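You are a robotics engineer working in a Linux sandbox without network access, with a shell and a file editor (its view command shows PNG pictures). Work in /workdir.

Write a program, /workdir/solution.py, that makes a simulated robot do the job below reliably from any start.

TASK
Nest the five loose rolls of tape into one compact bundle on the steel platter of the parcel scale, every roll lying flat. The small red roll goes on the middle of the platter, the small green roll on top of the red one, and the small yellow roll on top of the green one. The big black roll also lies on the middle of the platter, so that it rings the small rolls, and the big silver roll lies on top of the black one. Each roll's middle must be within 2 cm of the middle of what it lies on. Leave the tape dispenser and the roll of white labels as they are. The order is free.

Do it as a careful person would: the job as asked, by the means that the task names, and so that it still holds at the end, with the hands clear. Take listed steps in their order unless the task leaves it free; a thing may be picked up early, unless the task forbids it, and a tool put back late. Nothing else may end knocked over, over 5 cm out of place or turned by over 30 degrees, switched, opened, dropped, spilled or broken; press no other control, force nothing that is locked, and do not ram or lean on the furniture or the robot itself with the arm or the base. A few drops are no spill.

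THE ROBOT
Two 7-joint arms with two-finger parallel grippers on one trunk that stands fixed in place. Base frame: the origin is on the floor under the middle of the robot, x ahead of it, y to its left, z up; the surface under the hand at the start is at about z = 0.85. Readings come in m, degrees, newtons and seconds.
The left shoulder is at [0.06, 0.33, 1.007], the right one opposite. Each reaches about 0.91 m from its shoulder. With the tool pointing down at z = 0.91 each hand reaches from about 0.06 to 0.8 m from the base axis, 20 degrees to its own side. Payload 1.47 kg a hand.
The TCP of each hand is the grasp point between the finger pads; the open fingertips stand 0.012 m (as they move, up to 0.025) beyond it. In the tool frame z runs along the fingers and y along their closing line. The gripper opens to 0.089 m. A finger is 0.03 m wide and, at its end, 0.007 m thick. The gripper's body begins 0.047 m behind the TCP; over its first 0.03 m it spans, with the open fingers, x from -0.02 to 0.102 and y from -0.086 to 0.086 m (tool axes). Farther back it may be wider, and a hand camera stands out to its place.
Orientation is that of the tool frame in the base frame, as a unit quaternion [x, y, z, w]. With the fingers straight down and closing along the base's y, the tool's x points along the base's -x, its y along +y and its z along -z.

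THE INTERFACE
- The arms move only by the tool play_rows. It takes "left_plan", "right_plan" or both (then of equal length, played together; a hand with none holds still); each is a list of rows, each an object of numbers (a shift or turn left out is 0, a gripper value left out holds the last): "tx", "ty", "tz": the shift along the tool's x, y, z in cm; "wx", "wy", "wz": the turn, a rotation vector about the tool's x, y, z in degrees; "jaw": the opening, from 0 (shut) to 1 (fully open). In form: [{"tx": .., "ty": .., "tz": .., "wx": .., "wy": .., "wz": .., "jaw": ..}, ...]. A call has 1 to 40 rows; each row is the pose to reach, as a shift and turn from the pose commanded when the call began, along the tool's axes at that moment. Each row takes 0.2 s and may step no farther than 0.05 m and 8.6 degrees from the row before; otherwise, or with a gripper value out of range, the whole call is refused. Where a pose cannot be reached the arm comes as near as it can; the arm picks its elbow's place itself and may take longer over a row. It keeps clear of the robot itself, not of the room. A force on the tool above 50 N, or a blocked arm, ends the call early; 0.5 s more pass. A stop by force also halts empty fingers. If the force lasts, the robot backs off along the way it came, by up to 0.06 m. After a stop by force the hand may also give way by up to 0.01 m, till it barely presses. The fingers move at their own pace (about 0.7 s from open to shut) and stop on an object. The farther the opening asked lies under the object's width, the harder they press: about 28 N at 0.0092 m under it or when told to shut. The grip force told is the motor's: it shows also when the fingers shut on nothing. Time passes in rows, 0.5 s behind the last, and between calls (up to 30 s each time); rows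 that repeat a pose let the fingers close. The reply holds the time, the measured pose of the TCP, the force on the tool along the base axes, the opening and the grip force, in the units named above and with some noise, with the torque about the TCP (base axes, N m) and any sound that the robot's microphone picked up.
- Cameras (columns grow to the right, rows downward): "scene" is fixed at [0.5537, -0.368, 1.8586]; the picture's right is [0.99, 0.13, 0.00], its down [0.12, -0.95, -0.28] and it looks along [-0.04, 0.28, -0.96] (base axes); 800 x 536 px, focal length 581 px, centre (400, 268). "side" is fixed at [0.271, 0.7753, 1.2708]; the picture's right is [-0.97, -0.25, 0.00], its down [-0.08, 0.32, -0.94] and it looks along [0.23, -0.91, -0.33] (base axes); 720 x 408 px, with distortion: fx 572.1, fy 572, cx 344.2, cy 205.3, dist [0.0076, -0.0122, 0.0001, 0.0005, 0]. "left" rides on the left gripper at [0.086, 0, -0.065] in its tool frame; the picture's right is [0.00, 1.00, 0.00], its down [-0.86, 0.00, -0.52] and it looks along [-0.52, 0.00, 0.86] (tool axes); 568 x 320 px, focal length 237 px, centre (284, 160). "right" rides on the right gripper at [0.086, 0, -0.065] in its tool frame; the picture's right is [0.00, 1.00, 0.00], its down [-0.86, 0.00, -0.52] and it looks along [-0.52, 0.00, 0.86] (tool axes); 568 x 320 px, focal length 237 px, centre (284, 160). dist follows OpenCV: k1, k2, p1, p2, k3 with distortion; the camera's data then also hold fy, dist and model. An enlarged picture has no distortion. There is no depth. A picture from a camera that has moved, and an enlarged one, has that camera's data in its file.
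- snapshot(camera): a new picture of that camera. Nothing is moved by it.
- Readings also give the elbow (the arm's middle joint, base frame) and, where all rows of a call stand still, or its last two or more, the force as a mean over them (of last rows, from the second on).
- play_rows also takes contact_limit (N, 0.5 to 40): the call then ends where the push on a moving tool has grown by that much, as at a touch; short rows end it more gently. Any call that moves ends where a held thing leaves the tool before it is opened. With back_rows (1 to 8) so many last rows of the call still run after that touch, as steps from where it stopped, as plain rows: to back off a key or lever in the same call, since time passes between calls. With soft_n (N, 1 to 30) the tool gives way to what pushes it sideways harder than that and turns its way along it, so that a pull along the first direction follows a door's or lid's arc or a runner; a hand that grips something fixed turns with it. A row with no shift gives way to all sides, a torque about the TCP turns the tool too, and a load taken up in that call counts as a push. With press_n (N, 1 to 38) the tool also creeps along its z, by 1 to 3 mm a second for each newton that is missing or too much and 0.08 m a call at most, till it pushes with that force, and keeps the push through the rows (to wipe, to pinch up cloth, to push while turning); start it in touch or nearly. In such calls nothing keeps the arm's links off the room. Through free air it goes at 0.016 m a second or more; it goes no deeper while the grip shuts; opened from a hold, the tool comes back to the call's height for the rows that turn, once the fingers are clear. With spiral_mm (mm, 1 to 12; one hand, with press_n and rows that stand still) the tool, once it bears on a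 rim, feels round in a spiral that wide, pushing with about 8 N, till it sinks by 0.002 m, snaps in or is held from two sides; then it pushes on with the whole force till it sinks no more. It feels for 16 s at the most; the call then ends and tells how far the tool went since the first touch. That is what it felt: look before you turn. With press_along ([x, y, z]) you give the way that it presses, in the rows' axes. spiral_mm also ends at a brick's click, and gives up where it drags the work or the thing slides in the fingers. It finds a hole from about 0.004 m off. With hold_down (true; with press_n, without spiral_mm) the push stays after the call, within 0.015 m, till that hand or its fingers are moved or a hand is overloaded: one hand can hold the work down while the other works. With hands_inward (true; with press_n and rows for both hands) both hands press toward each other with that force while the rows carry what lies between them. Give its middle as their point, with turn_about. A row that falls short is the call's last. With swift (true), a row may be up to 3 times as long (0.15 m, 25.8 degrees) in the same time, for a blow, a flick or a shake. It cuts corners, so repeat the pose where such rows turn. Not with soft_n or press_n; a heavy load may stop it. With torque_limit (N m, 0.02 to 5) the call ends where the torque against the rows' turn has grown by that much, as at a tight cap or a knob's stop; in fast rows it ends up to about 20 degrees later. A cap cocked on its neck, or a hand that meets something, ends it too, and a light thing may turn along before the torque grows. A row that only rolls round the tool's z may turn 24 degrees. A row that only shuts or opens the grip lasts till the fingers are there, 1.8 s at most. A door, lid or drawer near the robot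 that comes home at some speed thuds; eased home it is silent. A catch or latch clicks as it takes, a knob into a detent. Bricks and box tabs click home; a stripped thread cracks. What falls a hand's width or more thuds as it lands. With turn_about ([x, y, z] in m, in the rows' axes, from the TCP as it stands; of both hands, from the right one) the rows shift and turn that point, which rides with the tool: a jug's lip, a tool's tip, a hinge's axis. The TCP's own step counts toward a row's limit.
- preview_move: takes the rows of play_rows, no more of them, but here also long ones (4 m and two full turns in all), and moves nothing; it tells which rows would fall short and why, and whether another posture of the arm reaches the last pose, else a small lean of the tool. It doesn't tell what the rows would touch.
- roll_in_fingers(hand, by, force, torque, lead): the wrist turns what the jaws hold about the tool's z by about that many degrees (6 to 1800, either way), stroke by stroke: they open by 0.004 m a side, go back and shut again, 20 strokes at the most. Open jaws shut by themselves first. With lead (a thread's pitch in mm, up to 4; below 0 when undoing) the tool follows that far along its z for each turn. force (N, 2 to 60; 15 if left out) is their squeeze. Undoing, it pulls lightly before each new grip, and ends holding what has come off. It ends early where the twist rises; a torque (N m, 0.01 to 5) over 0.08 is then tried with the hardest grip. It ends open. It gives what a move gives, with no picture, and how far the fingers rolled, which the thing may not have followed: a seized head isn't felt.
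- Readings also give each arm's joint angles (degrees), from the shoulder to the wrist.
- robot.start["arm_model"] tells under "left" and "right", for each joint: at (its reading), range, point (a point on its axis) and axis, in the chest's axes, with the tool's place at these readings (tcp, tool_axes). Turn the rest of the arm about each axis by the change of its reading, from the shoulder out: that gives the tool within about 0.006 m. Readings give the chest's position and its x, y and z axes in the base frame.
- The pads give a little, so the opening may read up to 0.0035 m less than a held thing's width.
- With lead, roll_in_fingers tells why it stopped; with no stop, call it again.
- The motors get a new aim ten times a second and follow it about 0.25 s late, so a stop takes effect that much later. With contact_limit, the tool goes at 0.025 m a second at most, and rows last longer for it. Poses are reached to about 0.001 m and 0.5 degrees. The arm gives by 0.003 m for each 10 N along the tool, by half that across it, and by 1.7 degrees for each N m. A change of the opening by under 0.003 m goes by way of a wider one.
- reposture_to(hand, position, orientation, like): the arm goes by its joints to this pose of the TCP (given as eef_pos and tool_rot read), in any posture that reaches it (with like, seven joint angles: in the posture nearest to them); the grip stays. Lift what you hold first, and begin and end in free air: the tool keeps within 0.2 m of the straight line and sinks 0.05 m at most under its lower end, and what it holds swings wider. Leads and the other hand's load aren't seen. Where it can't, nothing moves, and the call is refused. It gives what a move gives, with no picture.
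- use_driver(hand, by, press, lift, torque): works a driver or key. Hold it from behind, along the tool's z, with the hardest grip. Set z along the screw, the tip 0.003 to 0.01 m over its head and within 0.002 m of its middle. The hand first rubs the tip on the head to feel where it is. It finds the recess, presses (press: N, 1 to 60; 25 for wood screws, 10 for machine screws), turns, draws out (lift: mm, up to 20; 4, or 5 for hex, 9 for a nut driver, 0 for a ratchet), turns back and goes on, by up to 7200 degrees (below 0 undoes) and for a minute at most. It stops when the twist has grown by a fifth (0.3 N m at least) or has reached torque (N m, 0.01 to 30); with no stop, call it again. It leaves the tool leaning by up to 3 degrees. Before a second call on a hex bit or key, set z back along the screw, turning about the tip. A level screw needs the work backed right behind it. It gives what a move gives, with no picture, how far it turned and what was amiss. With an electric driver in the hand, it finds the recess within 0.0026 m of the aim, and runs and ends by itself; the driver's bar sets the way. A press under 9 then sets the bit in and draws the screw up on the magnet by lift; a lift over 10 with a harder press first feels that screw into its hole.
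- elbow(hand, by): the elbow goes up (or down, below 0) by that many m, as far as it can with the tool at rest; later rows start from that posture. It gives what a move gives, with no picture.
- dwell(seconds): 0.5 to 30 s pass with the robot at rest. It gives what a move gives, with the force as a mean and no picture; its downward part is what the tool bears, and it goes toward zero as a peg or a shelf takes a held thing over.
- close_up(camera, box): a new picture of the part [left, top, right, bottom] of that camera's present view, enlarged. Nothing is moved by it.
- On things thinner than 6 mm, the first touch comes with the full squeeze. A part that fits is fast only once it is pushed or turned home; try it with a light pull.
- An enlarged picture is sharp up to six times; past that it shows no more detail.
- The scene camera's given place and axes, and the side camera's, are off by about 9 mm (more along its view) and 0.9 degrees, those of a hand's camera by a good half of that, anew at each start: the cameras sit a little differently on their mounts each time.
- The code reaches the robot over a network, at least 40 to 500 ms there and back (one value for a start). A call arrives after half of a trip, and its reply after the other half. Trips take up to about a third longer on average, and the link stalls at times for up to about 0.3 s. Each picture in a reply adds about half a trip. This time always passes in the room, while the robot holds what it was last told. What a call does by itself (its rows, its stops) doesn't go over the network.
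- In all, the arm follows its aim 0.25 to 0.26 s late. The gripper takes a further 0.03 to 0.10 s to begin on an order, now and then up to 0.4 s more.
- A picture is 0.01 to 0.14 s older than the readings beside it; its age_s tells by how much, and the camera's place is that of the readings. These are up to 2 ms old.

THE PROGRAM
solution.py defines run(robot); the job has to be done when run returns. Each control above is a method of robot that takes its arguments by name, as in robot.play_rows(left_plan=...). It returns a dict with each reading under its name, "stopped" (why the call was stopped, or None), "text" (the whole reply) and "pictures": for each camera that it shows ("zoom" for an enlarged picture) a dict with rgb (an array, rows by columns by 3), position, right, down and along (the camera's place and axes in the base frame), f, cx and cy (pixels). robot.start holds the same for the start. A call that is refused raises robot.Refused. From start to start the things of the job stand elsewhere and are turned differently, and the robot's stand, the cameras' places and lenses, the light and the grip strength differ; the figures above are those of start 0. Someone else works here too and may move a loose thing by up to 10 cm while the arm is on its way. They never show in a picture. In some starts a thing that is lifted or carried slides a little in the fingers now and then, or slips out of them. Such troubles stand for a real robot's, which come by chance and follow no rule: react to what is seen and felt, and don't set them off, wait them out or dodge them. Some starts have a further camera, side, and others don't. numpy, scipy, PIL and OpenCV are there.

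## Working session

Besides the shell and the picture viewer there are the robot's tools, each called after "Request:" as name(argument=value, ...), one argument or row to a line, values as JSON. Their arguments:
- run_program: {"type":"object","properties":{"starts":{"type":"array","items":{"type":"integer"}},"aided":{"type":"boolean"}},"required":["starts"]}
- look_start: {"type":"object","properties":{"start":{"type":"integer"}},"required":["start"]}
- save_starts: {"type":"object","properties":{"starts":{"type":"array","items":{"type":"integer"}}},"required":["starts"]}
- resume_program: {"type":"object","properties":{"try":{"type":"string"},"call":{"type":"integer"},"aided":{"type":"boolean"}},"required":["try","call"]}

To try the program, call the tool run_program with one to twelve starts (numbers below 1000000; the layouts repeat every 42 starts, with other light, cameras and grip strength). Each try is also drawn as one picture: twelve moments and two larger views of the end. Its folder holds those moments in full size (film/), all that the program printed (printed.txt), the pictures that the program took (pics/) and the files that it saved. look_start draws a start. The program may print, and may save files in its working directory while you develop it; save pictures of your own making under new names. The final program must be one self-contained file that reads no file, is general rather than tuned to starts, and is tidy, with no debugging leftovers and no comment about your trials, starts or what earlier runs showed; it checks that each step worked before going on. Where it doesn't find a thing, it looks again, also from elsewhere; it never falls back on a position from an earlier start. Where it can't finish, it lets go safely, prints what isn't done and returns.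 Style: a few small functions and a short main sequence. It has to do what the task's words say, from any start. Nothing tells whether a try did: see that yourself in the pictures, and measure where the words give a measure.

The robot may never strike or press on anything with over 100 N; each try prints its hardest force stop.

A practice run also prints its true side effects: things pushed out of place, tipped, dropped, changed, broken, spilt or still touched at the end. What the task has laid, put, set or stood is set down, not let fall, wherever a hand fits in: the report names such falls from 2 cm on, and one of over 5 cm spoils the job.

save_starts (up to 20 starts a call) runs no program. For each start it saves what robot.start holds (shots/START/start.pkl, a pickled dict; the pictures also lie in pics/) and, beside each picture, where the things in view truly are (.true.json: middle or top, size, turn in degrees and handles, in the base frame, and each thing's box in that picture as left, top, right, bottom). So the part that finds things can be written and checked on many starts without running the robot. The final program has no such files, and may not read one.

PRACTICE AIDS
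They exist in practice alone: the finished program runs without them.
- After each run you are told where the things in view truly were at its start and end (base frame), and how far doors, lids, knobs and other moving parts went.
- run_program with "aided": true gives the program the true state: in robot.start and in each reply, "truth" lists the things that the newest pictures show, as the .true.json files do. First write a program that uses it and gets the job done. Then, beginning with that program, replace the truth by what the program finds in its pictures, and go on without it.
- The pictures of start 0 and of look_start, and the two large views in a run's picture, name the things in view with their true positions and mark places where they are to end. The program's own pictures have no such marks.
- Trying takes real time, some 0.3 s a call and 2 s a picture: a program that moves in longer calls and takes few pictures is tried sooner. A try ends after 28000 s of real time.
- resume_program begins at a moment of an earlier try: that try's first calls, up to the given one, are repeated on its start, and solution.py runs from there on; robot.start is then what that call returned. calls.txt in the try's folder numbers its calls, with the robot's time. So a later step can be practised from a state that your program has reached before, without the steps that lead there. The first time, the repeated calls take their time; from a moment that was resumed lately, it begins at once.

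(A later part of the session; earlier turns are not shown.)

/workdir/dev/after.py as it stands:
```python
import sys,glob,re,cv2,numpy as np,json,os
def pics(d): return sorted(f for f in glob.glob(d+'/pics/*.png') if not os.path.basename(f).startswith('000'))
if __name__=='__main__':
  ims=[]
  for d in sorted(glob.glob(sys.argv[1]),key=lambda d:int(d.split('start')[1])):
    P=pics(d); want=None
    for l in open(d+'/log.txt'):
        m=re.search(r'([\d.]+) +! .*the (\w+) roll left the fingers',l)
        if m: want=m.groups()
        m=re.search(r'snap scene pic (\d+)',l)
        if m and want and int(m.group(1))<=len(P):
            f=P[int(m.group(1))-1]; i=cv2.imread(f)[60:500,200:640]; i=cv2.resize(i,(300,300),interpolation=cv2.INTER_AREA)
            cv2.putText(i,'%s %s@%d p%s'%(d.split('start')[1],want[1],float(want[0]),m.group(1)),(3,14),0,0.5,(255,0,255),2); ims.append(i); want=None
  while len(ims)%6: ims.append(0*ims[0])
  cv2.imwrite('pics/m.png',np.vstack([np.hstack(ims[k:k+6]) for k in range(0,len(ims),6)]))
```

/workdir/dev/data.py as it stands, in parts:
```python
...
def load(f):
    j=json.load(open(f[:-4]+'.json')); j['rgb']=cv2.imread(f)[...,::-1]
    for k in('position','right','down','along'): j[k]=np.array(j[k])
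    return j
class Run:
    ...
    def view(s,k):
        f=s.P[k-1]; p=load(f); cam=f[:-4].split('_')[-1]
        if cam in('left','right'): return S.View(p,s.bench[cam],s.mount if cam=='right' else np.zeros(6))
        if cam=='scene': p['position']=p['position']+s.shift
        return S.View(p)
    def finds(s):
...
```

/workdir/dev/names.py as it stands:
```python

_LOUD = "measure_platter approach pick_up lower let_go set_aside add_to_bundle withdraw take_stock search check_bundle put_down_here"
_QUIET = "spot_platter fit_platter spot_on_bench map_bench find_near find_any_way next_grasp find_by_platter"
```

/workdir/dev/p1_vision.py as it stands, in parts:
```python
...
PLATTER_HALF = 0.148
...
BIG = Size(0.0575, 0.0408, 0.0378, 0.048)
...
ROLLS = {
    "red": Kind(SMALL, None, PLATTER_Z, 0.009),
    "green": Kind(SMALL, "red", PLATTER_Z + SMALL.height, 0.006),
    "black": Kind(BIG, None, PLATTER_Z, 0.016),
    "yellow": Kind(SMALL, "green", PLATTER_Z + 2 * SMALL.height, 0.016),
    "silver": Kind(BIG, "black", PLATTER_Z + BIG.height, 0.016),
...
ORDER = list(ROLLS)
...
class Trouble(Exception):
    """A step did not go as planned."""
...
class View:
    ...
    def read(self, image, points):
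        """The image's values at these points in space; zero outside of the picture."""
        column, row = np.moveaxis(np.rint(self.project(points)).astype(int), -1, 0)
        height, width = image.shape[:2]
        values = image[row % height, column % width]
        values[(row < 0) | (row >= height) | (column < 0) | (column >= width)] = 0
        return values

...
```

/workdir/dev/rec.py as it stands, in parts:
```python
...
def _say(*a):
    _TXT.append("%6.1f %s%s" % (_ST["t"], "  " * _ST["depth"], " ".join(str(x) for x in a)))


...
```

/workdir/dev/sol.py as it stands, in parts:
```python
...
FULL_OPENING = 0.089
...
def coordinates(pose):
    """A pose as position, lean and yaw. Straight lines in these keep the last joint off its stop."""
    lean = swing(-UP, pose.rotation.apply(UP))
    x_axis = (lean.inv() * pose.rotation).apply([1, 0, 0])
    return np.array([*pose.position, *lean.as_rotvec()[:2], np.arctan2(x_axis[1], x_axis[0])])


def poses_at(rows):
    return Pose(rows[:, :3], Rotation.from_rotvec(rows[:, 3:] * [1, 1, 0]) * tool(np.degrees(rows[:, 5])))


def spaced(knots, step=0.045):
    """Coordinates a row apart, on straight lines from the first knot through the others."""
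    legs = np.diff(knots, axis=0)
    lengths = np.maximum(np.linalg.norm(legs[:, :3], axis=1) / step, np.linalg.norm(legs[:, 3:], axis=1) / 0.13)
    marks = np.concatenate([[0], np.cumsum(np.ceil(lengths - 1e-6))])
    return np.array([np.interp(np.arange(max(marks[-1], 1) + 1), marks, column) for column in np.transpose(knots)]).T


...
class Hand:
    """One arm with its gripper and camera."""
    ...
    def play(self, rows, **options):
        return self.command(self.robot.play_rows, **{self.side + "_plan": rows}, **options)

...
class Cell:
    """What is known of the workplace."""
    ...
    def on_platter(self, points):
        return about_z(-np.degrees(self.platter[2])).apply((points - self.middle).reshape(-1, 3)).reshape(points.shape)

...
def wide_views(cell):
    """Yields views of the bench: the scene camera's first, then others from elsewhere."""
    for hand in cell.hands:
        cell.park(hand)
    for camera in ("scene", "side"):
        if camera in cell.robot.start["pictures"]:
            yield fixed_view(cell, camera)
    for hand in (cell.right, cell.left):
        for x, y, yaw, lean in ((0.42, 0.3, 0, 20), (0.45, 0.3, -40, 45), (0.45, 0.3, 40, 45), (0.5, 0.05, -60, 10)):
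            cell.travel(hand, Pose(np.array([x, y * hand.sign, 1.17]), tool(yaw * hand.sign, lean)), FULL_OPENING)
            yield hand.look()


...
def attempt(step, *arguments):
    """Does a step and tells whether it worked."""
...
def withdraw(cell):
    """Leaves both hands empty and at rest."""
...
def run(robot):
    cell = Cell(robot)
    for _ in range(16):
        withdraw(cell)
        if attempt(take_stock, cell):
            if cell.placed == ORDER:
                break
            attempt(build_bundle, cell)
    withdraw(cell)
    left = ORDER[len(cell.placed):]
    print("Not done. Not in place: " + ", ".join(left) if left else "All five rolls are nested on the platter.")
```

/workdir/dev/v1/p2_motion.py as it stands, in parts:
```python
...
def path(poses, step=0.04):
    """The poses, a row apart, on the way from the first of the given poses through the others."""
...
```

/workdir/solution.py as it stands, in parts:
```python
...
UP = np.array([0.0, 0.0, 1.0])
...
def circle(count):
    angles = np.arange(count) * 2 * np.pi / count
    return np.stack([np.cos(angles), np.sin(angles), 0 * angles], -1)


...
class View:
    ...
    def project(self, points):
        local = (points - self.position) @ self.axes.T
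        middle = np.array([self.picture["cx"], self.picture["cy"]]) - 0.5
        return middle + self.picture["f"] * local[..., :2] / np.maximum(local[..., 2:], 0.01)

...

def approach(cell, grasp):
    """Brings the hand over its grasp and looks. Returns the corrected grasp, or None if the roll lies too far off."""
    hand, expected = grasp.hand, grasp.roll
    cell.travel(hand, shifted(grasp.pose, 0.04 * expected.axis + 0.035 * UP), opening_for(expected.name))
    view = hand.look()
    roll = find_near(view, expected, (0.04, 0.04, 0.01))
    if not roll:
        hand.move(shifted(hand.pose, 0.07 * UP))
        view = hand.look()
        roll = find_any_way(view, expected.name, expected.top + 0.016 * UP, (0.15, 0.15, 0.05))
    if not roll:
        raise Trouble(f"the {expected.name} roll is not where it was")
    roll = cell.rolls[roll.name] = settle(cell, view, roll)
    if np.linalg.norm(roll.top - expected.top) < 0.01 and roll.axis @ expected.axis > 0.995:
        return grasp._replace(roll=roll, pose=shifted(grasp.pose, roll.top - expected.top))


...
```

```bash
cd /workdir; python3 - <<'E'
p='dev/p3_job.py'; s=open(p).read()
s=s.replace('''    for _ in range(16):
        withdraw(cell)
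        if attempt(take_stock, cell):
            if cell.placed == ORDER:
                break
            attempt(build_bundle, cell)
    withdraw(cell)
''','''    for hand in cell.hands:
        attempt(hand.unwind)
    for _ in range(16):
        if attempt(take_stock, cell):
            if cell.placed == ORDER:
                break
            attempt(build_bundle, cell)
        withdraw(cell)
    withdraw(cell)
''')
open(p,'w').write(s)
E
cat > dev/inject.py <<'E'

# ---- DEV ONLY: lets go of the held roll at awkward moments, to practise recovery
_INJ = {"left": 3, "cell": None, "rng": None}
_cell_init = Cell.__init__


def _init(self, robot):
    _cell_init(self, robot)
    _INJ["cell"] = self
    _INJ["rng"] = np.random.default_rng(int(robot.start["pictures"]["scene"]["rgb"][::7, ::7].astype(int).sum()) + _SEED)


Cell.__init__ = _init
_follow = Hand.follow


def _follow_dropping(self, knots, opening=None, **options):
    cell, rng = _INJ["cell"], _INJ["rng"]
    if self.held and _INJ["left"] and not options:
        rows = spaced([coordinates(self.pose), *knots], 0.012)[1:]
        route = poses_at(rows)
        tops = route.position + route.rotation.apply(self.held.top)
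        size = ROLLS[self.held.name].size
        local = cell.on_platter(tops)
        edge = abs(abs(local[:, :2]).max(1) - PLATTER_HALF - 0.3 * size.radius) < 0.5 * size.radius
        off = np.linalg.norm(local[:, :2], axis=1)
        bundle = (off > 0.008) & (off < size.radius + (0.04 if "black" in cell.placed else 0.02)) & bool(cell.placed)
        high = local[:, 2] - size.height > 0.015
        for good, chance in ((bundle & high, 0.2), (edge & high, 0.2)):
            if good.any() and rng.random() < chance:
                k = rng.choice(np.flatnonzero(good))
                _INJ["left"] -= 1
                keep = spaced([coordinates(self.pose), *rows[:k + 1][::-3][::-1]])[1:]
                _follow(self, keep)
                name, self.held = self.held.name, None
                _say("INJECT drop", name, np.round(local[k], 3))
                self.play([{"jaw": min((self.opening + 0.016) / FULL_OPENING, 1.0)}] * 3)
                raise Trouble(f"the {name} roll left the fingers (injected)")
    return _follow(self, knots, opening, **options)


Hand.follow = _follow_dropping
E
cat > build.sh <<'E'
#!/bin/bash
cd /workdir
cat dev/p1_vision.py dev/p2_motion.py dev/p3_job.py > dev/sol.py
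if [ "$1" = final ]; then cp dev/sol.py solution.py; else cat dev/sol.py dev/names.py dev/rec.py > solution.py; fi
if [ "$1" = inject ]; then echo "_SEED = ${2:-0}" >> solution.py; cat dev/inject.py >> solution.py; fi
python3 -c "import solution" && wc -l solution.py
E
./build.sh inject 0; python3 - <<'E'
import pickle,numpy as np
P=np.array([[pickle.load(open(f'/workdir/shots/{n}/start.pkl','rb'))[h+'_eef_pos'] for h in('left','right')] for n in range(20)])
print(P.min(0),P.max(0))
E
```

```text
1188 solution.py
[[ 0.3029  0.1089  1.0928]
 [ 0.3437 -0.5656  1.0931]] [[ 0.4506  0.3685  1.1898]
 [ 0.4576 -0.0106  1.1915]]
```

```bash
cd /workdir; timeout 500 python3 dev/mock.py 0 3 2>&1 | tail -20
```

```text
the green roll left the fingers (injected)
the green roll left the fingers (injected)
the black roll left the fingers (injected)
All five rolls are nested on the platter.
sim 299.8934507507269 cpu 5.2
0 time 4.4 ['r 0', 'g 28', 'g 17', 'g 0', 'b 0', 'b 63', 'b 4', 'y 5', 's 0', 's -0']
    r red 12 -0 T | r green 12 100 T | r green 12 -80 T | r green 12 -80 T | r black 50 30 F | r black 0 30 T | r black 0 40 T | r yellow 12 40 T | l silver 0 0 F | r silver 0 0 T
All five rolls are nested on the platter.
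sim 269.3650277868488 cpu 8.9
3 time 3.6 ['r 0', 'g 0', 'b 0', 'b 4', 'y 0', 'y 5', 's 0', 's -0']
    r red 12 -0 T | r green 12 -0 T | l black 22 -0 F | r black 0 0 T | l yellow 12 -0 F | r yellow 12 -0 T | l silver 22 -0 F | r silver 0 0 T
```

```bash
cd /workdir; python3 - <<'E'
p='dev/inject.py'; s=open(p).read()
s=s.replace('_INJ = {"left": 3,','_INJ = {"left": 4, "done": [],')
s=s.replace('if self.held and _INJ["left"] and not options:','if self.held and _INJ["left"] and not options and _INJ["done"].count(self.held.name) < 1 + (ROLLS[self.held.name].size is BIG):')
s=s.replace('((bundle & high, 0.2), (edge & high, 0.2))','((bundle & high, 0.3), (edge & high, 0.4))')
s=s.replace('                _INJ["left"] -= 1\n','                _INJ["left"] -= 1\n                _INJ["done"].append(self.held.name)\n')
open(p,'w').write(s)
E
./build.sh inject 0
```

```text
1189 solution.py
```

Request:
run_program(
  starts=[42,44,46,47,48,49,50,53,55,58,59,61],
  aided=true,
)

```text
start 42: the program ran to its end; ended at 428 s after 277 calls; force stops 0; side effects: insulating tape tipped; duct tape tipped; picture: runs/008_start42/film.png
truly, at the start (base frame, m): insulating tape middle [0.402, -0.256, 0.859], turned 118.0 degrees; parcel scale platter top [0.61, -0.27, 0.908], turned -90.0 degrees; insulating tape middle [0.578, -0.074, 0.859], turned -50.0 degrees; duct tape middle [0.877, -0.026, 0.874], turned 142.0 degrees; insulating tape middle [0.375, 0.035, 0.859], turned 48.0 degrees; duct tape middle [0.726, 0.259, 0.874], turned 130.0 degrees; parcel scale pan middle [0.61, -0.27, 0.904], slid to -0.0 (shut -0.002, open 0.012); tape dispenser middle [0.41, 0.4, 0.886], turned -80.0 degrees; parcel scale power switch middle [0.767,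 -0.2, 1.025], turned to 90.0 degrees (shut 0.0, open 90.0)
truly, at the end (base frame, m): insulating tape middle [0.614, -0.271, 0.917], turned 72.0 degrees; parcel scale platter top [0.61, -0.27, 0.908], turned -90.0 degrees; insulating tape middle [0.614, -0.271, 0.936], turned -54.0 degrees; duct tape middle [0.614, -0.273, 0.932], turned -115.0 degrees; insulating tape middle [0.615, -0.273, 0.955], turned 47.0 degrees; duct tape middle [0.617, -0.274, 0.98], turned 139.0 degrees; drive hub middle [0.39, 0.55, 0.869], turned 90.0 degrees; tape dispenser middle [0.41, 0.4, 0.886], turned -80.0 degrees; water strainer middle [0.38, 0.68, 0.882], turned 90.0 degrees; label printer print button middle [0.624, 0.628, 0.922], slid to -0.0 (shut 0.0, open 0.004)
truly, parts that move: parcel scale pan slides from -2 (shut) to 12 (open) mm: -0 at the start, -0 to 0.4 on the way, 0.4 at the end; parcel scale power switch turns from 0 (shut) to 90 (open) degrees: 90 at the start, 90 to 90 on the way, 90 at the end; label printer print button slides from 0 (shut) to 4 (open) mm: -0 at the start, -0 to -0 on the way, -0 at the end; parcel scale tare button slides from 0 (shut) to 4 (open) mm: -0 at the start, -0 to -0 on the way, -0 at the end; packing bench top drawer slides from 0 (shut) to 382 (open) mm: 0 at the start, 0 to 0 on the way, 0 at the end; packing bench middle drawer slides from 0 (shut) to 382 (open) mm: 0 at the start, 0 to 0 on the way, 0 at the end
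the red roll left the fingers (injected)
the green roll left the fingers (injected)
the black roll left the fingers (injected)
the black roll left the fingers (injected)
All five rolls are nested on the platter.
sim 427.9 cpu 32.8

start 44: the program ran to its end; ended at 325 s after 202 calls; force stops 0; side effects: insulating tape tipped; picture: runs/008_start44/film.png
truly, at the start (base frame, m): insulating tape middle [0.42, -0.064, 0.859], turned 25.0 degrees; parcel scale platter top [0.66, -0.17, 0.908], turned -90.0 degrees; insulating tape middle [0.51, 0.182, 0.859], turned 37.0 degrees; duct tape middle [0.633, 0.039, 0.874], turned -157.0 degrees; insulating tape middle [0.396, 0.28, 0.859], turned -157.0 degrees; duct tape middle [0.744, 0.391, 0.874], turned -154.0 degrees; parcel scale pan middle [0.66, -0.17, 0.904], slid to -0.0 (shut -0.002, open 0.012); tape dispenser middle [0.46, 0.5, 0.886], turned -80.0 degrees
truly, at the end (base frame, m): insulating tape middle [0.659, -0.172, 0.917], turned 24.0 degrees; parcel scale platter top [0.66, -0.17, 0.908], turned -90.0 degrees; insulating tape middle [0.658, -0.169, 0.936], turned 37.0 degrees; duct tape middle [0.66, -0.164, 0.932], turned -99.0 degrees; insulating tape middle [0.657, -0.166, 0.955], turned -70.0 degrees; duct tape middle [0.658, -0.166, 0.98], turned -153.0 degrees; tape dispenser middle [0.46, 0.5, 0.886], turned -80.0 degrees; carton middle [0.56, -0.75, 0.915], turned -87.0 degrees
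truly, parts that move: parcel scale pan slides from -2 (shut) to 12 (open) mm: -0 at the start, -0 to 0.4 on the way, 0.4 at the end; parcel scale tare button slides from 0 (shut) to 4 (open) mm: -0 at the start, -0 to -0 on the way, -0 at the end; parcel scale power switch turns from 0 (shut) to 90 (open) degrees: 90 at the start, 90 to 90 on the way, 90 at the end; packing bench top drawer slides from 0 (shut) to 382 (open) mm: 0 at the start, 0 to 0 on the way, 0 at the end; packing bench middle drawer slides from 0 (shut) to 382 (open) mm: 0 at the start, 0 to 0 on the way, 0 at the end
the green roll left the fingers (injected)
the black roll left the fingers (injected)
the yellow roll left the fingers (injected)
All five rolls are nested on the platter.
sim 325.1 cpu 17.4

start 46: the program ran to its end; ended at 675 s after 380 calls; force stops 0; side effects: none; picture: runs/008_start46/film.png
truly, at the start (base frame, m): insulating tape middle [0.618, 0.088, 0.859], turned 62.0 degrees; parcel scale platter top [0.71, -0.17, 0.908], turned -90.0 degrees; insulating tape middle [0.443, 0.198, 0.859], turned 12.0 degrees; duct tape middle [0.825, 0.043, 0.874], turned 4.0 degrees; insulating tape middle [0.659, 0.346, 0.859], turned 90.0 degrees; duct tape middle [0.918, 0.302, 0.874], turned 159.0 degrees; parcel scale pan middle [0.71, -0.17, 0.904], slid to -0.0 (shut -0.002, open 0.012); tape dispenser middle [0.51, 0.5, 0.886], turned -80.0 degrees
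truly, at the end (base frame, m): insulating tape middle [0.711, -0.171, 0.917], turned 61.0 degrees; parcel scale platter top [0.71, -0.17, 0.908], turned -90.0 degrees; insulating tape middle [0.709, -0.171, 0.936], turned -8.0 degrees; duct tape middle [0.71, -0.17, 0.932], turned -10.0 degrees; insulating tape middle [0.708, -0.172, 0.955], turned 94.0 degrees; duct tape middle [0.708, -0.172, 0.98], turned 165.0 degrees; tape dispenser middle [0.51, 0.5, 0.886], turned -80.0 degrees; drive hub middle [0.49, 0.65, 0.869], turned 90.0 degrees; water strainer middle [0.48, 0.78, 0.882], turned 90.0 degrees
truly, parts that move: parcel scale pan slides from -2 (shut) to 12 (open) mm: -0 at the start, -0 to 0.4 on the way, 0.4 at the end; parcel scale tare button slides from 0 (shut) to 4 (open) mm: -0 at the start, -0 to -0 on the way, -0 at the end; parcel scale power switch turns from 0 (shut) to 90 (open) degrees: 90 at the start, 90 to 90 on the way, 90 at the end; packing bench top drawer slides from 0 (shut) to 382 (open) mm: 0 at the start, 0 to 0 on the way, 0 at the end; packing bench middle drawer slides from 0 (shut) to 382 (open) mm: 0 at the start, 0 to 0 on the way, 0 at the end; label printer print button slides from 0 (shut) to 4 (open) mm: -0 at the start, -0 to -0 on the way, -0 at the end; label printer lid turns from 0 (shut) to 88 (open) degrees: -0 at the start, -0 to -0 on the way, -0 at the end
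the green roll left the fingers (injected)
the black roll left the fingers
the black roll left the fingers
the black roll left the fingers (injected)
the black roll left the fingers (injected)
the yellow roll left the fingers
the silver roll left the fingers (injected)
All five rolls are nested on the platter.
sim 674.5 cpu 40.9

start 47: the program ran to its end; ended at 469 s after 295 calls; force stops 0; side effects: insulating tape tipped; insulating tape tipped; picture: runs/008_start47/film.png
truly, at the start (base frame, m): insulating tape middle [0.435, -0.181, 0.859], turned -178.0 degrees; parcel scale platter top [0.71, -0.27, 0.908], turned -90.0 degrees; insulating tape middle [0.541, -0.042, 0.859], turned 60.0 degrees; duct tape middle [0.834, -0.045, 0.874], turned 173.0 degrees; insulating tape middle [0.438, -0.011, 0.859], turned 110.0 degrees; duct tape middle [0.635, 0.236, 0.874], turned -164.0 degrees; parcel scale pan middle [0.71, -0.27, 0.904], slid to -0.0 (shut -0.002, open 0.012)
truly, at the end (base frame, m): insulating tape middle [0.711, -0.27, 0.917], turned -178.0 degrees; parcel scale platter top [0.71, -0.27, 0.908], turned -90.0 degrees; insulating tape middle [0.709, -0.271, 0.936], turned -53.0 degrees; duct tape middle [0.709, -0.273, 0.932], turned -144.0 degrees; insulating tape middle [0.711, -0.274, 0.955], turned 67.0 degrees; duct tape middle [0.709, -0.273, 0.98], turned -99.0 degrees; drive hub middle [0.49, 0.55, 0.869], turned 90.0 degrees; tape dispenser middle [0.51, 0.4, 0.886], turned -80.0 degrees; water strainer middle [0.48, 0.68, 0.882], turned 90.0 degrees
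truly, parts that move: parcel scale pan slides from -2 (shut) to 12 (open) mm: -0 at the start, -0 to 0.5 on the way, 0.4 at the end; parcel scale tare button slides from 0 (shut) to 4 (open) mm: -0 at the start, -0 to -0 on the way, -0 at the end; parcel scale power switch turns from 0 (shut) to 90 (open) degrees: 90 at the start, 90 to 90 on the way, 90 at the end; packing bench top drawer slides from 0 (shut) to 382 (open) mm: 0 at the start, 0 to 0 on the way, 0 at the end; packing bench middle drawer slides from 0 (shut) to 382 (open) mm: 0 at the start, 0 to 0 on the way, 0 at the end
the green roll left the fingers (injected)
the black roll left the fingers
the yellow roll left the fingers (injected)
the silver roll left the fingers (injected)
the silver roll left the fingers (injected)
the silver roll left the fingers
All five rolls are nested on the platter.
sim 468.7 cpu 47.6

start 48: the program ran to its end; ended at 548 s after 302 calls; force stops 1, the hardest at 50 N; side effects: insulating tape tipped; picture: runs/008_start48/film.png
truly, at the start (base frame, m): insulating tape middle [0.369, -0.048, 0.859], turned 179.0 degrees; parcel scale platter top [0.61, -0.17, 0.908], turned -90.0 degrees; insulating tape middle [0.44, 0.156, 0.859], turned -44.0 degrees; duct tape middle [0.68, 0.234, 0.874], turned -11.0 degrees; insulating tape middle [0.356, 0.293, 0.859], turned 126.0 degrees; duct tape middle [0.759, 0.435, 0.874], turned -33.0 degrees; parcel scale pan middle [0.61, -0.17, 0.904], slid to -0.0 (shut -0.002, open 0.012); parcel scale power switch middle [0.767, -0.1, 1.025], turned to 90.0 degrees (shut 0.0, open 90.0); tape dispenser middle [0.41, 0.5, 0.886], turned -80.0 degrees; parcel scale tare button middle [0.772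, -0.245, 1.025], slid to -0.0 (shut 0.0, open 0.004)
truly, at the end (base frame, m): insulating tape middle [0.609, -0.17, 0.917], turned 179.0 degrees; parcel scale platter top [0.61, -0.17, 0.908], turned -90.0 degrees; insulating tape middle [0.609, -0.171, 0.936], turned -45.0 degrees; duct tape middle [0.607, -0.17, 0.932], turned 7.0 degrees; insulating tape middle [0.61, -0.175, 0.955], turned -123.0 degrees; duct tape middle [0.61, -0.173, 0.98], turned -63.0 degrees; tape dispenser middle [0.41, 0.5, 0.886], turned -80.0 degrees; drive hub middle [0.39, 0.65, 0.869], turned 90.0 degrees; water strainer middle [0.38, 0.78, 0.882], turned 90.0 degrees; carton middle [0.51, -0.75, 0.915], turned -87.0 degrees
truly, parts that move: parcel scale pan slides from -2 (shut) to 12 (open) mm: -0 at the start, -0 to 0.4 on the way, 0.4 at the end; parcel scale power switch turns from 0 (shut) to 90 (open) degrees: 90 at the start, 90 to 90 on the way, 90 at the end; parcel scale tare button slides from 0 (shut) to 4 (open) mm: -0 at the start, -0 to -0 on the way, -0 at the end; packing bench middle drawer slides from 0 (shut) to 382 (open) mm: 0 at the start, 0 to 0 on the way, 0 at the end; label printer print button slides from 0 (shut) to 4 (open) mm: -0 at the start, -0 to -0 on the way, -0 at the end; label printer lid turns from 0 (shut) to 88 (open) degrees: -0 at the start, -0 to -0 on the way, -0 at the end; label printer label dial turns from 0 (shut) to 120 (open) degrees: 0 at the start, 0 to 0 on the way, 0 at the end; label printer power switch turns from 0 (shut) to 90 (open) degrees: 90 at the start, 90 to 90 on the way, 90 at the end
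the green roll left the fingers
the black roll left the fingers
the yellow roll left the fingers (injected)
the silver roll left the fingers
the silver roll left the fingers (injected)
the silver roll left the fingers
the silver roll left the fingers
the silver roll left the fingers
All five rolls are nested on the platter.
sim 548.4 cpu 62.7

start 49: the program ran to its end; ended at 570 s after 322 calls; force stops 0; side effects: insulating tape tipped; picture: runs/008_start49/film.png
truly, at the start (base frame, m): insulating tape middle [0.557, -0.012, 0.859], turned -26.0 degrees; parcel scale platter top [0.61, -0.27, 0.908], turned -90.0 degrees; insulating tape middle [0.34, 0.174, 0.859], turned 104.0 degrees; duct tape middle [0.756, 0.035, 0.874], turned -90.0 degrees; insulating tape middle [0.508, 0.078, 0.859], turned -172.0 degrees; duct tape middle [0.579, 0.351, 0.874], turned 33.0 degrees; parcel scale pan middle [0.61, -0.27, 0.904], slid to -0.0 (shut -0.002, open 0.012); tape dispenser middle [0.41, 0.4, 0.886], turned -80.0 degrees; parcel scale power switch middle [0.767, -0.2, 1.025], turned to 90.0 degrees (shut 0.0, open 90.0)
truly, at the end (base frame, m): insulating tape middle [0.611, -0.271, 0.917], turned -27.0 degrees; insulating tape middle [0.609, -0.271, 0.936], turned 99.0 degrees; duct tape middle [0.61, -0.273, 0.932], turned -88.0 degrees; insulating tape middle [0.61, -0.272, 0.955], turned 163.0 degrees; duct tape middle [0.609, -0.273, 0.98], turned 96.0 degrees; drive hub middle [0.39, 0.55, 0.869], turned 90.0 degrees; tape dispenser middle [0.41, 0.4, 0.886], turned -80.0 degrees
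truly, parts that move: parcel scale pan slides from -2 (shut) to 12 (open) mm: -0 at the start, -0 to 0.4 on the way, 0.4 at the end; parcel scale power switch turns from 0 (shut) to 90 (open) degrees: 90 at the start, 90 to 90 on the way, 90 at the end; label printer print button slides from 0 (shut) to 4 (open) mm: -0 at the start, -0 to -0 on the way, -0 at the end; parcel scale tare button slides from 0 (shut) to 4 (open) mm: -0 at the start, -0 to -0 on the way, -0 at the end; packing bench middle drawer slides from 0 (shut) to 382 (open) mm: 0 at the start, 0 to 0 on the way, 0 at the end
the green roll left the fingers (injected)
the yellow roll left the fingers (injected)
the silver roll left the fingers
the silver roll left the fingers (injected)
the silver roll left the fingers (injected)
refused: it found no way there; nothing moved
All five rolls are nested on the platter.
sim 570.1 cpu 93.2

start 50: the program ran to its end; ended at 432 s after 282 calls; force stops 0; side effects: insulating tape tipped; picture: runs/008_start50/film.png
truly, at the start (base frame, m): insulating tape middle [0.387, -0.231, 0.859], turned 87.0 degrees; parcel scale platter top [0.61, -0.22, 0.908], turned -90.0 degrees; insulating tape middle [0.549, 0.02, 0.859], turned 99.0 degrees; duct tape middle [0.726, 0.167, 0.874], turned 138.0 degrees; insulating tape middle [0.583, 0.113, 0.859], turned -42.0 degrees; duct tape middle [0.676, 0.352, 0.874], turned 175.0 degrees; tape dispenser middle [0.41, 0.45, 0.886], turned -80.0 degrees; parcel scale pan middle [0.61, -0.22, 0.904], slid to -0.0 (shut -0.002, open 0.012); parcel scale power switch middle [0.767, -0.15, 1.025], turned to 90.0 degrees (shut 0.0, open 90.0); drive hub middle [0.39, 0.6, 0.869], turned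 90.0 degrees
truly, at the end (base frame, m): insulating tape middle [0.61, -0.221, 0.917], turned 83.0 degrees; parcel scale platter top [0.61, -0.22, 0.908], turned -90.0 degrees; insulating tape middle [0.607, -0.22, 0.936], turned 105.0 degrees; duct tape middle [0.609, -0.222, 0.932], turned 160.0 degrees; insulating tape middle [0.607, -0.22, 0.955], turned -45.0 degrees; duct tape middle [0.608, -0.222, 0.98], turned -163.0 degrees; tape dispenser middle [0.41, 0.45, 0.886], turned -80.0 degrees; drive hub middle [0.39, 0.6, 0.869], turned 90.0 degrees; water strainer middle [0.38, 0.73, 0.882], turned 90.0 degrees; carton middle [0.51, -0.8, 0.915], turned -87.0 degrees
truly, parts that move: parcel scale pan slides from -2 (shut) to 12 (open) mm: -0 at the start, -0 to 0.4 on the way, 0.4 at the end; parcel scale power switch turns from 0 (shut) to 90 (open) degrees: 90 at the start, 90 to 90 on the way, 90 at the end; parcel scale tare button slides from 0 (shut) to 4 (open) mm: -0 at the start, -0 to -0 on the way, -0 at the end; label printer print button slides from 0 (shut) to 4 (open) mm: -0 at the start, -0 to -0 on the way, -0 at the end; label printer label dial turns from 0 (shut) to 120 (open) degrees: 0 at the start, 0 to 0 on the way, 0 at the end
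the green roll left the fingers
the green roll left the fingers
the green roll left the fingers
the black roll left the fingers
the yellow roll left the fingers (injected)
the silver roll left the fingers (injected)
All five rolls are nested on the platter.
sim 431.8 cpu 27.6

start 53: the program ran to its end; ended at 544 s after 319 calls; force stops 0; side effects: insulating tape tipped; insulating tape tipped; picture: runs/008_start53/film.png
truly, at the start (base frame, m): insulating tape middle [0.62, -0.004, 0.859], turned -180.0 degrees; parcel scale platter top [0.61, -0.22, 0.908], turned -90.0 degrees; insulating tape middle [0.477, -0.017, 0.859], turned -156.0 degrees; duct tape middle [0.782, 0.285, 0.874], turned -131.0 degrees; insulating tape middle [0.425, 0.085, 0.859], turned -75.0 degrees; duct tape middle [0.558, 0.469, 0.874], turned 170.0 degrees; tape dispenser middle [0.41, 0.45, 0.886], turned -80.0 degrees; parcel scale pan middle [0.61, -0.22, 0.904], slid to -0.0 (shut -0.002, open 0.012); drive hub middle [0.39, 0.6, 0.869], turned 90.0 degrees; parcel scale power switch middle [0.767, -0.15, 1.025], turned to 90.0 degrees (shut 0.0, open 90.0)
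truly, at the end (base frame, m): insulating tape middle [0.611, -0.219, 0.917], turned -167.0 degrees; parcel scale platter top [0.61, -0.22, 0.908], turned -90.0 degrees; insulating tape middle [0.611, -0.219, 0.936], turned 178.0 degrees; duct tape middle [0.61, -0.22, 0.932], turned -115.0 degrees; insulating tape middle [0.611, -0.22, 0.955], turned 164.0 degrees; duct tape middle [0.609, -0.221, 0.98], turned 169.0 degrees; tape dispenser middle [0.41, 0.45, 0.886], turned -80.0 degrees; drive hub middle [0.39, 0.6, 0.869], turned 90.0 degrees; water strainer middle [0.38, 0.73, 0.882], turned 90.0 degrees; carton middle [0.51, -0.8, 0.915], turned -87.0 degrees
truly, parts that move: parcel scale pan slides from -2 (shut) to 12 (open) mm: -0 at the start, -0 to 0.4 on the way, 0.4 at the end; parcel scale power switch turns from 0 (shut) to 90 (open) degrees: 90 at the start, 90 to 90 on the way, 90 at the end; parcel scale tare button slides from 0 (shut) to 4 (open) mm: -0 at the start, -0 to -0 on the way, -0 at the end; label printer print button slides from 0 (shut) to 4 (open) mm: -0 at the start, -0 to -0 on the way, -0 at the end; label printer label dial turns from 0 (shut) to 120 (open) degrees: 0 at the start, 0 to 0 on the way, 0 at the end; label printer lid turns from 0 (shut) to 88 (open) degrees: -0 at the start, -0 to -0 on the way, -0 at the end; label printer power switch turns from 0 (shut) to 90 (open) degrees: 90 at the start, 90 to 90 on the way, 90 at the end
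the right hand fell short
the red roll left the fingers (injected)
the green roll left the fingers (injected)
the black roll left the fingers
the black roll left the fingers
the left hand was stopped on its way
the black roll left the fingers
the yellow roll left the fingers (injected)
the silver roll left the fingers (injected)
the silver roll left the fingers
All five rolls are nested on the platter.
sim 543.7 cpu 56.9

start 55: the program ran to its end; ended at 678 s after 368 calls; force stops 0; side effects: insulating tape tipped; picture: runs/008_start55/film.png
truly, at the start (base frame, m): insulating tape middle [0.396, -0.123, 0.859], turned 28.0 degrees; parcel scale platter top [0.66, -0.17, 0.908], turned -90.0 degrees; insulating tape middle [0.549, 0.02, 0.859], turned -71.0 degrees; duct tape middle [0.763, 0.266, 0.874], turned 94.0 degrees; insulating tape middle [0.384, 0.292, 0.859], turned -95.0 degrees; duct tape middle [0.548, 0.24, 0.874], turned 107.0 degrees; parcel scale pan middle [0.66, -0.17, 0.904], slid to -0.0 (shut -0.002, open 0.012)
truly, at the end (base frame, m): insulating tape middle [0.661, -0.172, 0.917], turned 138.0 degrees; parcel scale platter top [0.66, -0.17, 0.908], turned -90.0 degrees; insulating tape middle [0.661, -0.172, 0.936], turned -75.0 degrees; duct tape middle [0.662, -0.175, 0.932], turned -137.0 degrees; insulating tape middle [0.659, -0.174, 0.955], turned -116.0 degrees; duct tape middle [0.661, -0.176, 0.98], turned 138.0 degrees; tape dispenser middle [0.46, 0.5, 0.886], turned -80.0 degrees; carton middle [0.56, -0.75, 0.915], turned -87.0 degrees
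truly, parts that move: parcel scale pan slides from -2 (shut) to 12 (open) mm: -0 at the start, -0 to 0.4 on the way, 0.4 at the end; parcel scale tare button slides from 0 (shut) to 4 (open) mm: -0 at the start, -0 to -0 on the way, -0 at the end; parcel scale power switch turns from 0 (shut) to 90 (open) degrees: 90 at the start, 90 to 90 on the way, 90 at the end; packing bench top drawer slides from 0 (shut) to 382 (open) mm: 0 at the start, 0 to 0 on the way, 0 at the end; packing bench middle drawer slides from 0 (shut) to 382 (open) mm: 0 at the start, 0 to 0 on the way, 0 at the end; label printer print button slides from 0 (shut) to 4 (open) mm: -0 at the start, -0 to -0 on the way, -0 at the end
the red roll left the fingers (injected)
the green roll left the fingers (injected)
the black roll left the fingers (injected)
the black roll left the fingers (injected)
the green roll left the fingers
the black roll left the fingers
the green roll has moved
All five rolls are nested on the platter.
sim 677.6 cpu 102.4

start 58: the program ran to its end; ended at 86 s after 60 calls; force stops 0; side effects: none; picture: runs/008_start58/film.png
truly, at the start (base frame, m): insulating tape middle [0.323, -0.365, 0.859], turned -159.0 degrees; parcel scale platter top [0.51, -0.27, 0.908], turned -90.0 degrees; insulating tape middle [0.349, 0.186, 0.859], turned 129.0 degrees; duct tape middle [0.755, 0.071, 0.874], turned -154.0 degrees; insulating tape middle [0.242, -0.052, 0.859], turned -17.0 degrees; duct tape middle [0.558, 0.294, 0.874], turned 71.0 degrees; parcel scale pan middle [0.51, -0.27, 0.904], slid to -0.0 (shut -0.002, open 0.012); parcel scale power switch middle [0.667, -0.2, 1.025], turned to 90.0 degrees (shut 0.0, open 90.0); tape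 dispenser middle [0.31, 0.4, 0.886], turned -80.0 degrees; parcel scale tare button middle [0.672, -0.345, 1.025], slid to -0.0 (shut 0.0, open 0.004)
truly, at the end (base frame, m): insulating tape middle [0.323, -0.365, 0.859], turned -159.0 degrees; parcel scale platter top [0.51, -0.27, 0.908], turned -90.0 degrees; insulating tape middle [0.349, 0.186, 0.859], turned 129.0 degrees; duct tape middle [0.755, 0.071, 0.874], turned -154.0 degrees; insulating tape middle [0.242, -0.052, 0.859], turned -17.0 degrees; duct tape middle [0.558, 0.294, 0.874], turned 71.0 degrees; drive hub middle [0.29, 0.55, 0.869], turned 90.0 degrees; tape dispenser middle [0.31, 0.4, 0.886], turned -80.0 degrees; water strainer middle [0.28, 0.68, 0.882], turned 90.0 degrees; parcel scale pan middle [0.51, -0.27, 0.904], slid to -0.0 (shut -0.002, open 0.012); carton middle [0.41, -0.85, 0.915], turned -87.0 degrees
truly, parts that move: parcel scale pan slides from -2 (shut) to 12 (open) mm: -0 at the start, -0 to -0 on the way, -0 at the end; parcel scale power switch turns from 0 (shut) to 90 (open) degrees: 90 at the start, 90 to 90 on the way, 90 at the end; parcel scale tare button slides from 0 (shut) to 4 (open) mm: -0 at the start, -0 to -0 on the way, -0 at the end
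no hand can take the red roll
no hand can take the red roll
no hand can take the red roll
no hand can take the red roll
no hand can take the red roll
no hand can take the red roll
no hand can take the red roll
no hand can take the red roll
no hand can take the red roll
no hand can take the red roll
no hand can take the red roll
no hand can take the red roll
no hand can take the red roll
no hand can take the red roll
no hand can take the red roll
no hand can take the red roll
Not done. Not in place: red, green, black, yellow, silver
sim 85.7 cpu 31.5

start 59: the program ran to its end; ended at 411 s after 273 calls; force stops 0; side effects: none; picture: runs/008_start59/film.png
truly, at the start (base frame, m): insulating tape middle [0.351, 0.004, 0.859], turned -169.0 degrees; parcel scale platter top [0.61, -0.22, 0.908], turned -90.0 degrees; insulating tape middle [0.632, 0.028, 0.859], turned 127.0 degrees; duct tape middle [0.64, 0.18, 0.874], turned 176.0 degrees; insulating tape middle [0.517, 0.189, 0.859], turned 165.0 degrees; duct tape middle [0.577, 0.496, 0.874], turned 172.0 degrees; parcel scale pan middle [0.61, -0.22, 0.904], slid to -0.0 (shut -0.002, open 0.012); tape dispenser middle [0.41, 0.45, 0.886], turned -80.0 degrees; parcel scale power switch middle [0.767, -0.15, 1.025], turned to 90.0 degrees (shut 0.0, open 90.0)
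truly, at the end (base frame, m): insulating tape middle [0.611, -0.221, 0.917], turned -166.0 degrees; parcel scale platter top [0.61, -0.22, 0.908], turned -90.0 degrees; insulating tape middle [0.611, -0.222, 0.936], turned 126.0 degrees; duct tape middle [0.613, -0.221, 0.932], turned 179.0 degrees; insulating tape middle [0.613, -0.22, 0.955], turned 163.0 degrees; duct tape middle [0.613, -0.221, 0.98], turned -31.0 degrees; tape dispenser middle [0.41, 0.45, 0.886], turned -80.0 degrees; drive hub middle [0.39, 0.6, 0.869], turned 90.0 degrees; water strainer middle [0.38, 0.73, 0.882], turned 90.0 degrees; carton middle [0.51, -0.8, 0.915], turned -87.0 degrees
truly, parts that move: parcel scale pan slides from -2 (shut) to 12 (open) mm: -0 at the start, -0 to 0.4 on the way, 0.4 at the end; parcel scale power switch turns from 0 (shut) to 90 (open) degrees: 90 at the start, 90 to 90 on the way, 90 at the end; parcel scale tare button slides from 0 (shut) to 4 (open) mm: -0 at the start, -0 to -0 on the way, -0 at the end; packing bench top drawer slides from 0 (shut) to 382 (open) mm: 0 at the start, 0 to 0 on the way, 0 at the end; packing bench middle drawer slides from 0 (shut) to 382 (open) mm: 0 at the start, 0 to 0 on the way, 0 at the end; label printer print button slides from 0 (shut) to 4 (open) mm: -0 at the start, -0 to -0 on the way, -0 at the end; label printer label dial turns from 0 (shut) to 120 (open) degrees: 0 at the start, 0 to 0 on the way, 0 at the end; label printer lid turns from 0 (shut) to 88 (open) degrees: -0 at the start, -0 to -0 on the way, -0 at the end
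the red roll left the fingers (injected)
the black roll left the fingers (injected)
the yellow roll left the fingers
the silver roll left the fingers
the silver roll left the fingers
All five rolls are nested on the platter.
sim 411.3 cpu 28.3

start 61: the program ran to its end; ended at 251 s after 149 calls; force stops 0; side effects: insulating tape tipped; insulating tape was dropped, not set down; picture: runs/008_start61/film.png
truly, at the start (base frame, m): insulating tape middle [0.441, -0.073, 0.859], turned -48.0 degrees; parcel scale platter top [0.66, -0.27, 0.908], turned -90.0 degrees; insulating tape middle [0.713, -0.02, 0.859], turned -33.0 degrees; duct tape middle [0.58, -0.064, 0.874], turned -165.0 degrees; insulating tape middle [0.527, 0.171, 0.859], turned 31.0 degrees; duct tape middle [0.605, 0.312, 0.874], turned -96.0 degrees; tape dispenser middle [0.46, 0.4, 0.886], turned -80.0 degrees; parcel scale pan middle [0.66, -0.27, 0.904], slid to -0.0 (shut -0.002, open 0.012)
truly, at the end (base frame, m): insulating tape middle [0.661, -0.27, 0.917], turned -70.0 degrees; parcel scale platter top [0.66, -0.27, 0.908], turned -90.0 degrees; insulating tape middle [0.679, -0.067, 0.859], turned 36.0 degrees; duct tape middle [0.58, -0.064, 0.874], turned -165.0 degrees; insulating tape middle [0.527, 0.171, 0.859], turned 31.0 degrees; duct tape middle [0.605, 0.312, 0.874], turned -96.0 degrees; drive hub middle [0.44, 0.55, 0.869], turned 90.0 degrees; tape dispenser middle [0.46, 0.4, 0.886], turned -80.0 degrees; water strainer middle [0.43, 0.68, 0.882], turned 90.0 degrees
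truly, parts that move: parcel scale pan slides from -2 (shut) to 12 (open) mm: -0 at the start, -0 to 0.1 on the way, 0 at the end; parcel scale tare button slides from 0 (shut) to 4 (open) mm: -0 at the start, -0 to -0 on the way, -0 at the end; parcel scale power switch turns from 0 (shut) to 90 (open) degrees: 90 at the start, 90 to 90 on the way, 90 at the end; packing bench top drawer slides from 0 (shut) to 382 (open) mm: 0 at the start, 0 to 0 on the way, 0 at the end; packing bench middle drawer slides from 0 (shut) to 382 (open) mm: 0 at the start, 0 to 0 on the way, 0 at the end
the red roll left the fingers (injected)
the red roll left the fingers
the green roll left the fingers (injected)
no hand can take the green roll
no hand can take the green roll
no hand can take the green roll
no hand can take the green roll
no hand can take the green roll
no hand can take the green roll
no hand can take the green roll
no hand can take the green roll
no hand can take the green roll
no hand can take the green roll
no hand can take the green roll
no hand can take the green roll
no hand can take the green roll
Not done. Not in place: green, black, yellow, silver
sim 250.7 cpu 28.9
```

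```bash
cd /workdir; ls runs/006_start0 runs/008_start42; cat runs/006_start0/printed.txt | head -20; cat > dev/tilts.py <<'E'
import sys,glob,pickle,numpy as np
for d in sorted(glob.glob(sys.argv[1]),key=lambda d:int(d.split('start')[1])):
    L=pickle.load(open(d+'/log.pkl','rb')); last=None; 
    T=[(r.get('t'),r['truth']) for n,k,r in L if isinstance(r,dict) and r.get('truth')]
    print(d, 'end:',[(t['name'][:4],round(t['centre'][2],3),t['tilt']) for t in T[-1][1] if 'tape' in t['name'] and 'disp' not in t['name']])
    s=[]
    for tt,tr in T:
        x=sorted((t['name'][:4],t['tilt']) for t in tr if 'tape' in t['name'] and 'disp' not in t['name'] and t['tilt']>40)
        if x!=last and x: s.append((round(tt),x))
        last=x if x else last
    print('    ',s[:8])
E
python3 dev/tilts.py 'runs/008*'; python3 -c "
import pickle
L=pickle.load(open('runs/008_start44/log.pkl','rb'))
print([r['truth'] for n,k,r in L if isinstance(r,dict) and r.get('truth')][-1][:5])"
```

```text
runs/006_start0:
calls.txt
film
film.png
log.txt
pics
printed.txt
solution.py

runs/008_start42:
calls.txt
film
film.png
log.pkl
log.txt
pics
printed.txt
solution.py
the silver roll left the fingers
the bundle is not complete
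the bundle is not complete
the bundle is not complete
the silver roll left the fingers
the silver roll left the fingers
the silver roll is not where it was
the red roll is not where it was
the red roll was not found
the red roll was not found
the red roll was not found
the red roll was not found
Not done. Not in place: red, green, black, yellow, silver
sim 816.9 cpu 175.8
runs/008_start42 end: [('insu', 0.917, 180), ('insu', 0.936, 0), ('duct', 0.932, 180), ('insu', 0.955, 0), ('duct', 0.98, 0)]
[{'name': 'insulating tape', 'centre': [0.659, -0.172, 0.917], 'size': [0.062, 0.062, 0.019], 'yaw': 24.0, 'tilt': 0, 'foot_top_z': [0.908, 0.927]}, {'name': 'parcel scale platter', 'top': [0.66, -0.17, 0.908], 'size': [0.29, 0.29], 'yaw': -90.0}, {'name': 'insulating tape', 'centre': [0.658, -0.169, 0.936], 'size': [0.062, 0.062, 0.019], 'yaw': 37.0, 'tilt': 0, 'foot_top_z': [0.927, 0.946]}, {'name': 'duct tape', 'centre': [0.66, -0.164, 0.932], 'size': [0.115, 0.115, 0.048], 'yaw': -99.0, 'tilt': 0, 'foot_top_z': [0.908, 0.956]}, {'name': 'insulating tape', 'centre': [0.657, -0.166, 0.955], 'size': [0.062, 0.062, 0.019], 'yaw': -70.0, 'tilt': 180, 'foot_top_z': [0.946, 0.965]}]Traceback (most recent call last):
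  File "/workdir/dev/tilts.py", line 9, in <module>
    if x!=last and x: s.append((round(tt),x))
                                ~~~~~^^^^
TypeError: type NoneType doesn't define __round__ method
```

```bash
cd /workdir; sed -i 's/round(tt),x/round(tt or 0),x/' dev/tilts.py; python3 dev/tilts.py 'runs/008*' | cut -c1-330;  python3 dev/tilts.py 'runs/007*' | grep end: | grep 180; grep -h "ttilt 1[0-9][0-9]" runs/006*/log.txt runs/005*/log.txt | head -5; tail -3 runs/006_start0/calls.txt; python3 -c "
import pickle
L=pickle.load(open('runs/008_start44/log.pkl','rb'))
print(L[-1][2].keys()); print([r for n,k,r in L if n=='snapshot'][-1].keys())"
```

```text
runs/008_start42 end: [('insu', 0.917, 180), ('insu', 0.936, 0), ('duct', 0.932, 180), ('insu', 0.955, 0), ('duct', 0.98, 0)]
     [(48, [('insu', 180)]), (69, [('insu', 179)]), (0, [('insu', 180)]), (249, [('duct', 41), ('insu', 180)]), (253, [('insu', 180)]), (285, [('duct', 180), ('insu', 180)])]
runs/008_start44 end: [('insu', 0.917, 0), ('insu', 0.936, 0), ('duct', 0.932, 0), ('insu', 0.955, 180), ('duct', 0.98, 0)]
     [(208, [('insu', 180)]), (238, [('insu', 179)]), (240, [('insu', 180)]), (242, [('insu', 179)]), (244, [('insu', 180)])]
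runs/008_start46 end: [('insu', 0.917, 0), ('insu', 0.936, 0), ('duct', 0.932, 0), ('insu', 0.955, 0), ('duct', 0.98, 0)]
     []
runs/008_start47 end: [('insu', 0.917, 0), ('insu', 0.936, 180), ('duct', 0.932, 0), ('insu', 0.955, 180), ('duct', 0.98, 0)]
     [(60, [('insu', 180)]), (191, [('insu', 180), ('insu', 180)]), (225, [('insu', 179), ('insu', 180)]), (227, [('insu', 180), ('insu', 180)]), (325, [('duct', 41), ('insu', 180), ('insu', 180)]), (331, [('insu', 180), ('insu', 180)])]
runs/008_start48 end: [('insu', 0.917, 0), ('insu', 0.936, 0), ('duct', 0.932, 0), ('insu', 0.955, 180), ('duct', 0.98, 0)]
     [(226, [('insu', 180)]), (257, [('insu', 179)]), (259, [('insu', 180)]), (411, [('duct', 90), ('insu', 180)]), (463, [('insu', 180)])]
runs/008_start49 end: [('insu', 0.917, 0), ('insu', 0.936, 0), ('duct', 0.932, 0), ('insu', 0.955, 180), ('duct', 0.98, 0)]
     [(223, [('insu', 180)]), (253, [('insu', 179)]), (254, [('insu', 180)]), (333, [('duct', 88), ('insu', 180)]), (334, [('duct', 90), ('insu', 180)]), (425, [('duct', 89), ('insu', 180)]), (430, [('insu', 180)])]
runs/008_start50 end: [('insu', 0.917, 0), ('insu', 0.936, 180), ('duct', 0.932, 0), ('insu', 0.955, 0), ('duct', 0.98, 0)]
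     [(59, [('insu', 89)]), (59, [('insu', 90)]), (113, [('insu', 89)]), (119, [('insu', 180)]), (173, [('insu', 179)]), (175, [('insu', 180)])]
runs/008_start53 end: [('insu', 0.917, 180), ('insu', 0.936, 0), ('duct', 0.932, 0), ('insu', 0.955, 180), ('duct', 0.98, 0)]
     [(65, [('insu', 180)]), (91, [('insu', 178)]), (92, [('insu', 179)]), (93, [('insu', 180)]), (330, [('insu', 180), ('insu', 180)])]
runs/008_start55 end: [('insu', 0.917, 180), ('insu', 0.936, 0), ('duct', 0.932, 0), ('insu', 0.955, 0), ('duct', 0.98, 0)]
     [(43, [('insu', 180)]), (72, [('insu', 179)]), (74, [('insu', 180)]), (303, [('duct', 47), ('insu', 180)]), (505, [('duct', 54), ('insu', 180)]), (0, [('duct', 52), ('insu', 180)]), (510, [('insu', 180)])]
runs/008_start58 end: [('insu', 0.859, 0), ('insu', 0.859, 0), ('duct', 0.874, 0), ('insu', 0.859, 0), ('duct', 0.874, 0)]
     []
runs/008_start59 end: [('insu', 0.917, 0), ('insu', 0.936, 0), ('duct', 0.932, 0), ('insu', 0.955, 0), ('duct', 0.98, 0)]
     [(153, [('duct', 45)]), (191, [('duct', 46)])]
runs/008_start61 end: [('insu', 0.917, 0), ('insu', 0.859, 180), ('duct', 0.874, 0), ('insu', 0.859, 0), ('duct', 0.874, 0)]
     [(40, [('insu', 180)])]
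451 811.1 s play_rows
452 811.3 s snapshot
453 816.9 s play_rows
dict_keys(['stopped', 'text', 't', 'left_eef_pos', 'left_tool_rot', 'left_ft_force', 'left_wrist_torque', 'left_width', 'left_finger_force', 'left_joint angles', 'left_elbow', 'right_eef_pos', 'right_tool_rot', 'right_ft_force', 'right_wrist_torque', 'right_width', 'right_finger_force', 'right_joint angles', 'right_elbow', 'chest position', 'chest axes', 'truth', 'pictures'])
dict_keys(['stopped', 'text', 'taken', 'truth', 'pictures'])
```

```bash
cd /workdir; cat > /tmp/t.py <<'E'
import sys,time; sys.path.insert(0,'/workdir/dev')
from data import *
from solution import *
ims=[]
for d,name in (('runs/008_start44','yellow'),('runs/008_start42','red'),('runs/008_start42','black'),('runs/008_start47','green')):
    r=Run(d); F=[f for f in r.finds() if f['name']==name and f['cam']!='scene' and f['ctx'] in('approach','let_go')]
    a=[f for f in F if f['ttilt']<5]; b=[f for f in F if f['ttilt']>175]
    for f in (a[0],a[-1],b[0],b[-1]):
        v=r.view(f['k']); size=ROLLS[name].size
        p=v.project(np.vstack([f['top']+circle(24)*size.radius*1.25,f['top']+circle(24)*size.radius*1.1-UP*size.height])); c=(p.min(0)+p.max(0))/2; h=(p.max(0)-p.min(0)).max()/2
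        M=np.array([[2*h/340,0,c[0]-h],[0,2*h/340,c[1]-h]])
        i=cv2.warpAffine(np.ascontiguousarray(v.picture['rgb'][...,::-1]),M,(340,340),flags=cv2.INTER_CUBIC|cv2.WARP_INVERSE_MAP)
        cv2.putText(i,'%s %d'%(name,f['ttilt']),(3,14),0,.5,(255,0,255),1); ims.append(i)
cv2.imwrite('pics/m.png',np.vstack([np.hstack(ims[k:k+4]) for k in range(0,16,4)]))
E
python3 /tmp/t.py
```

```text
(no output)
```

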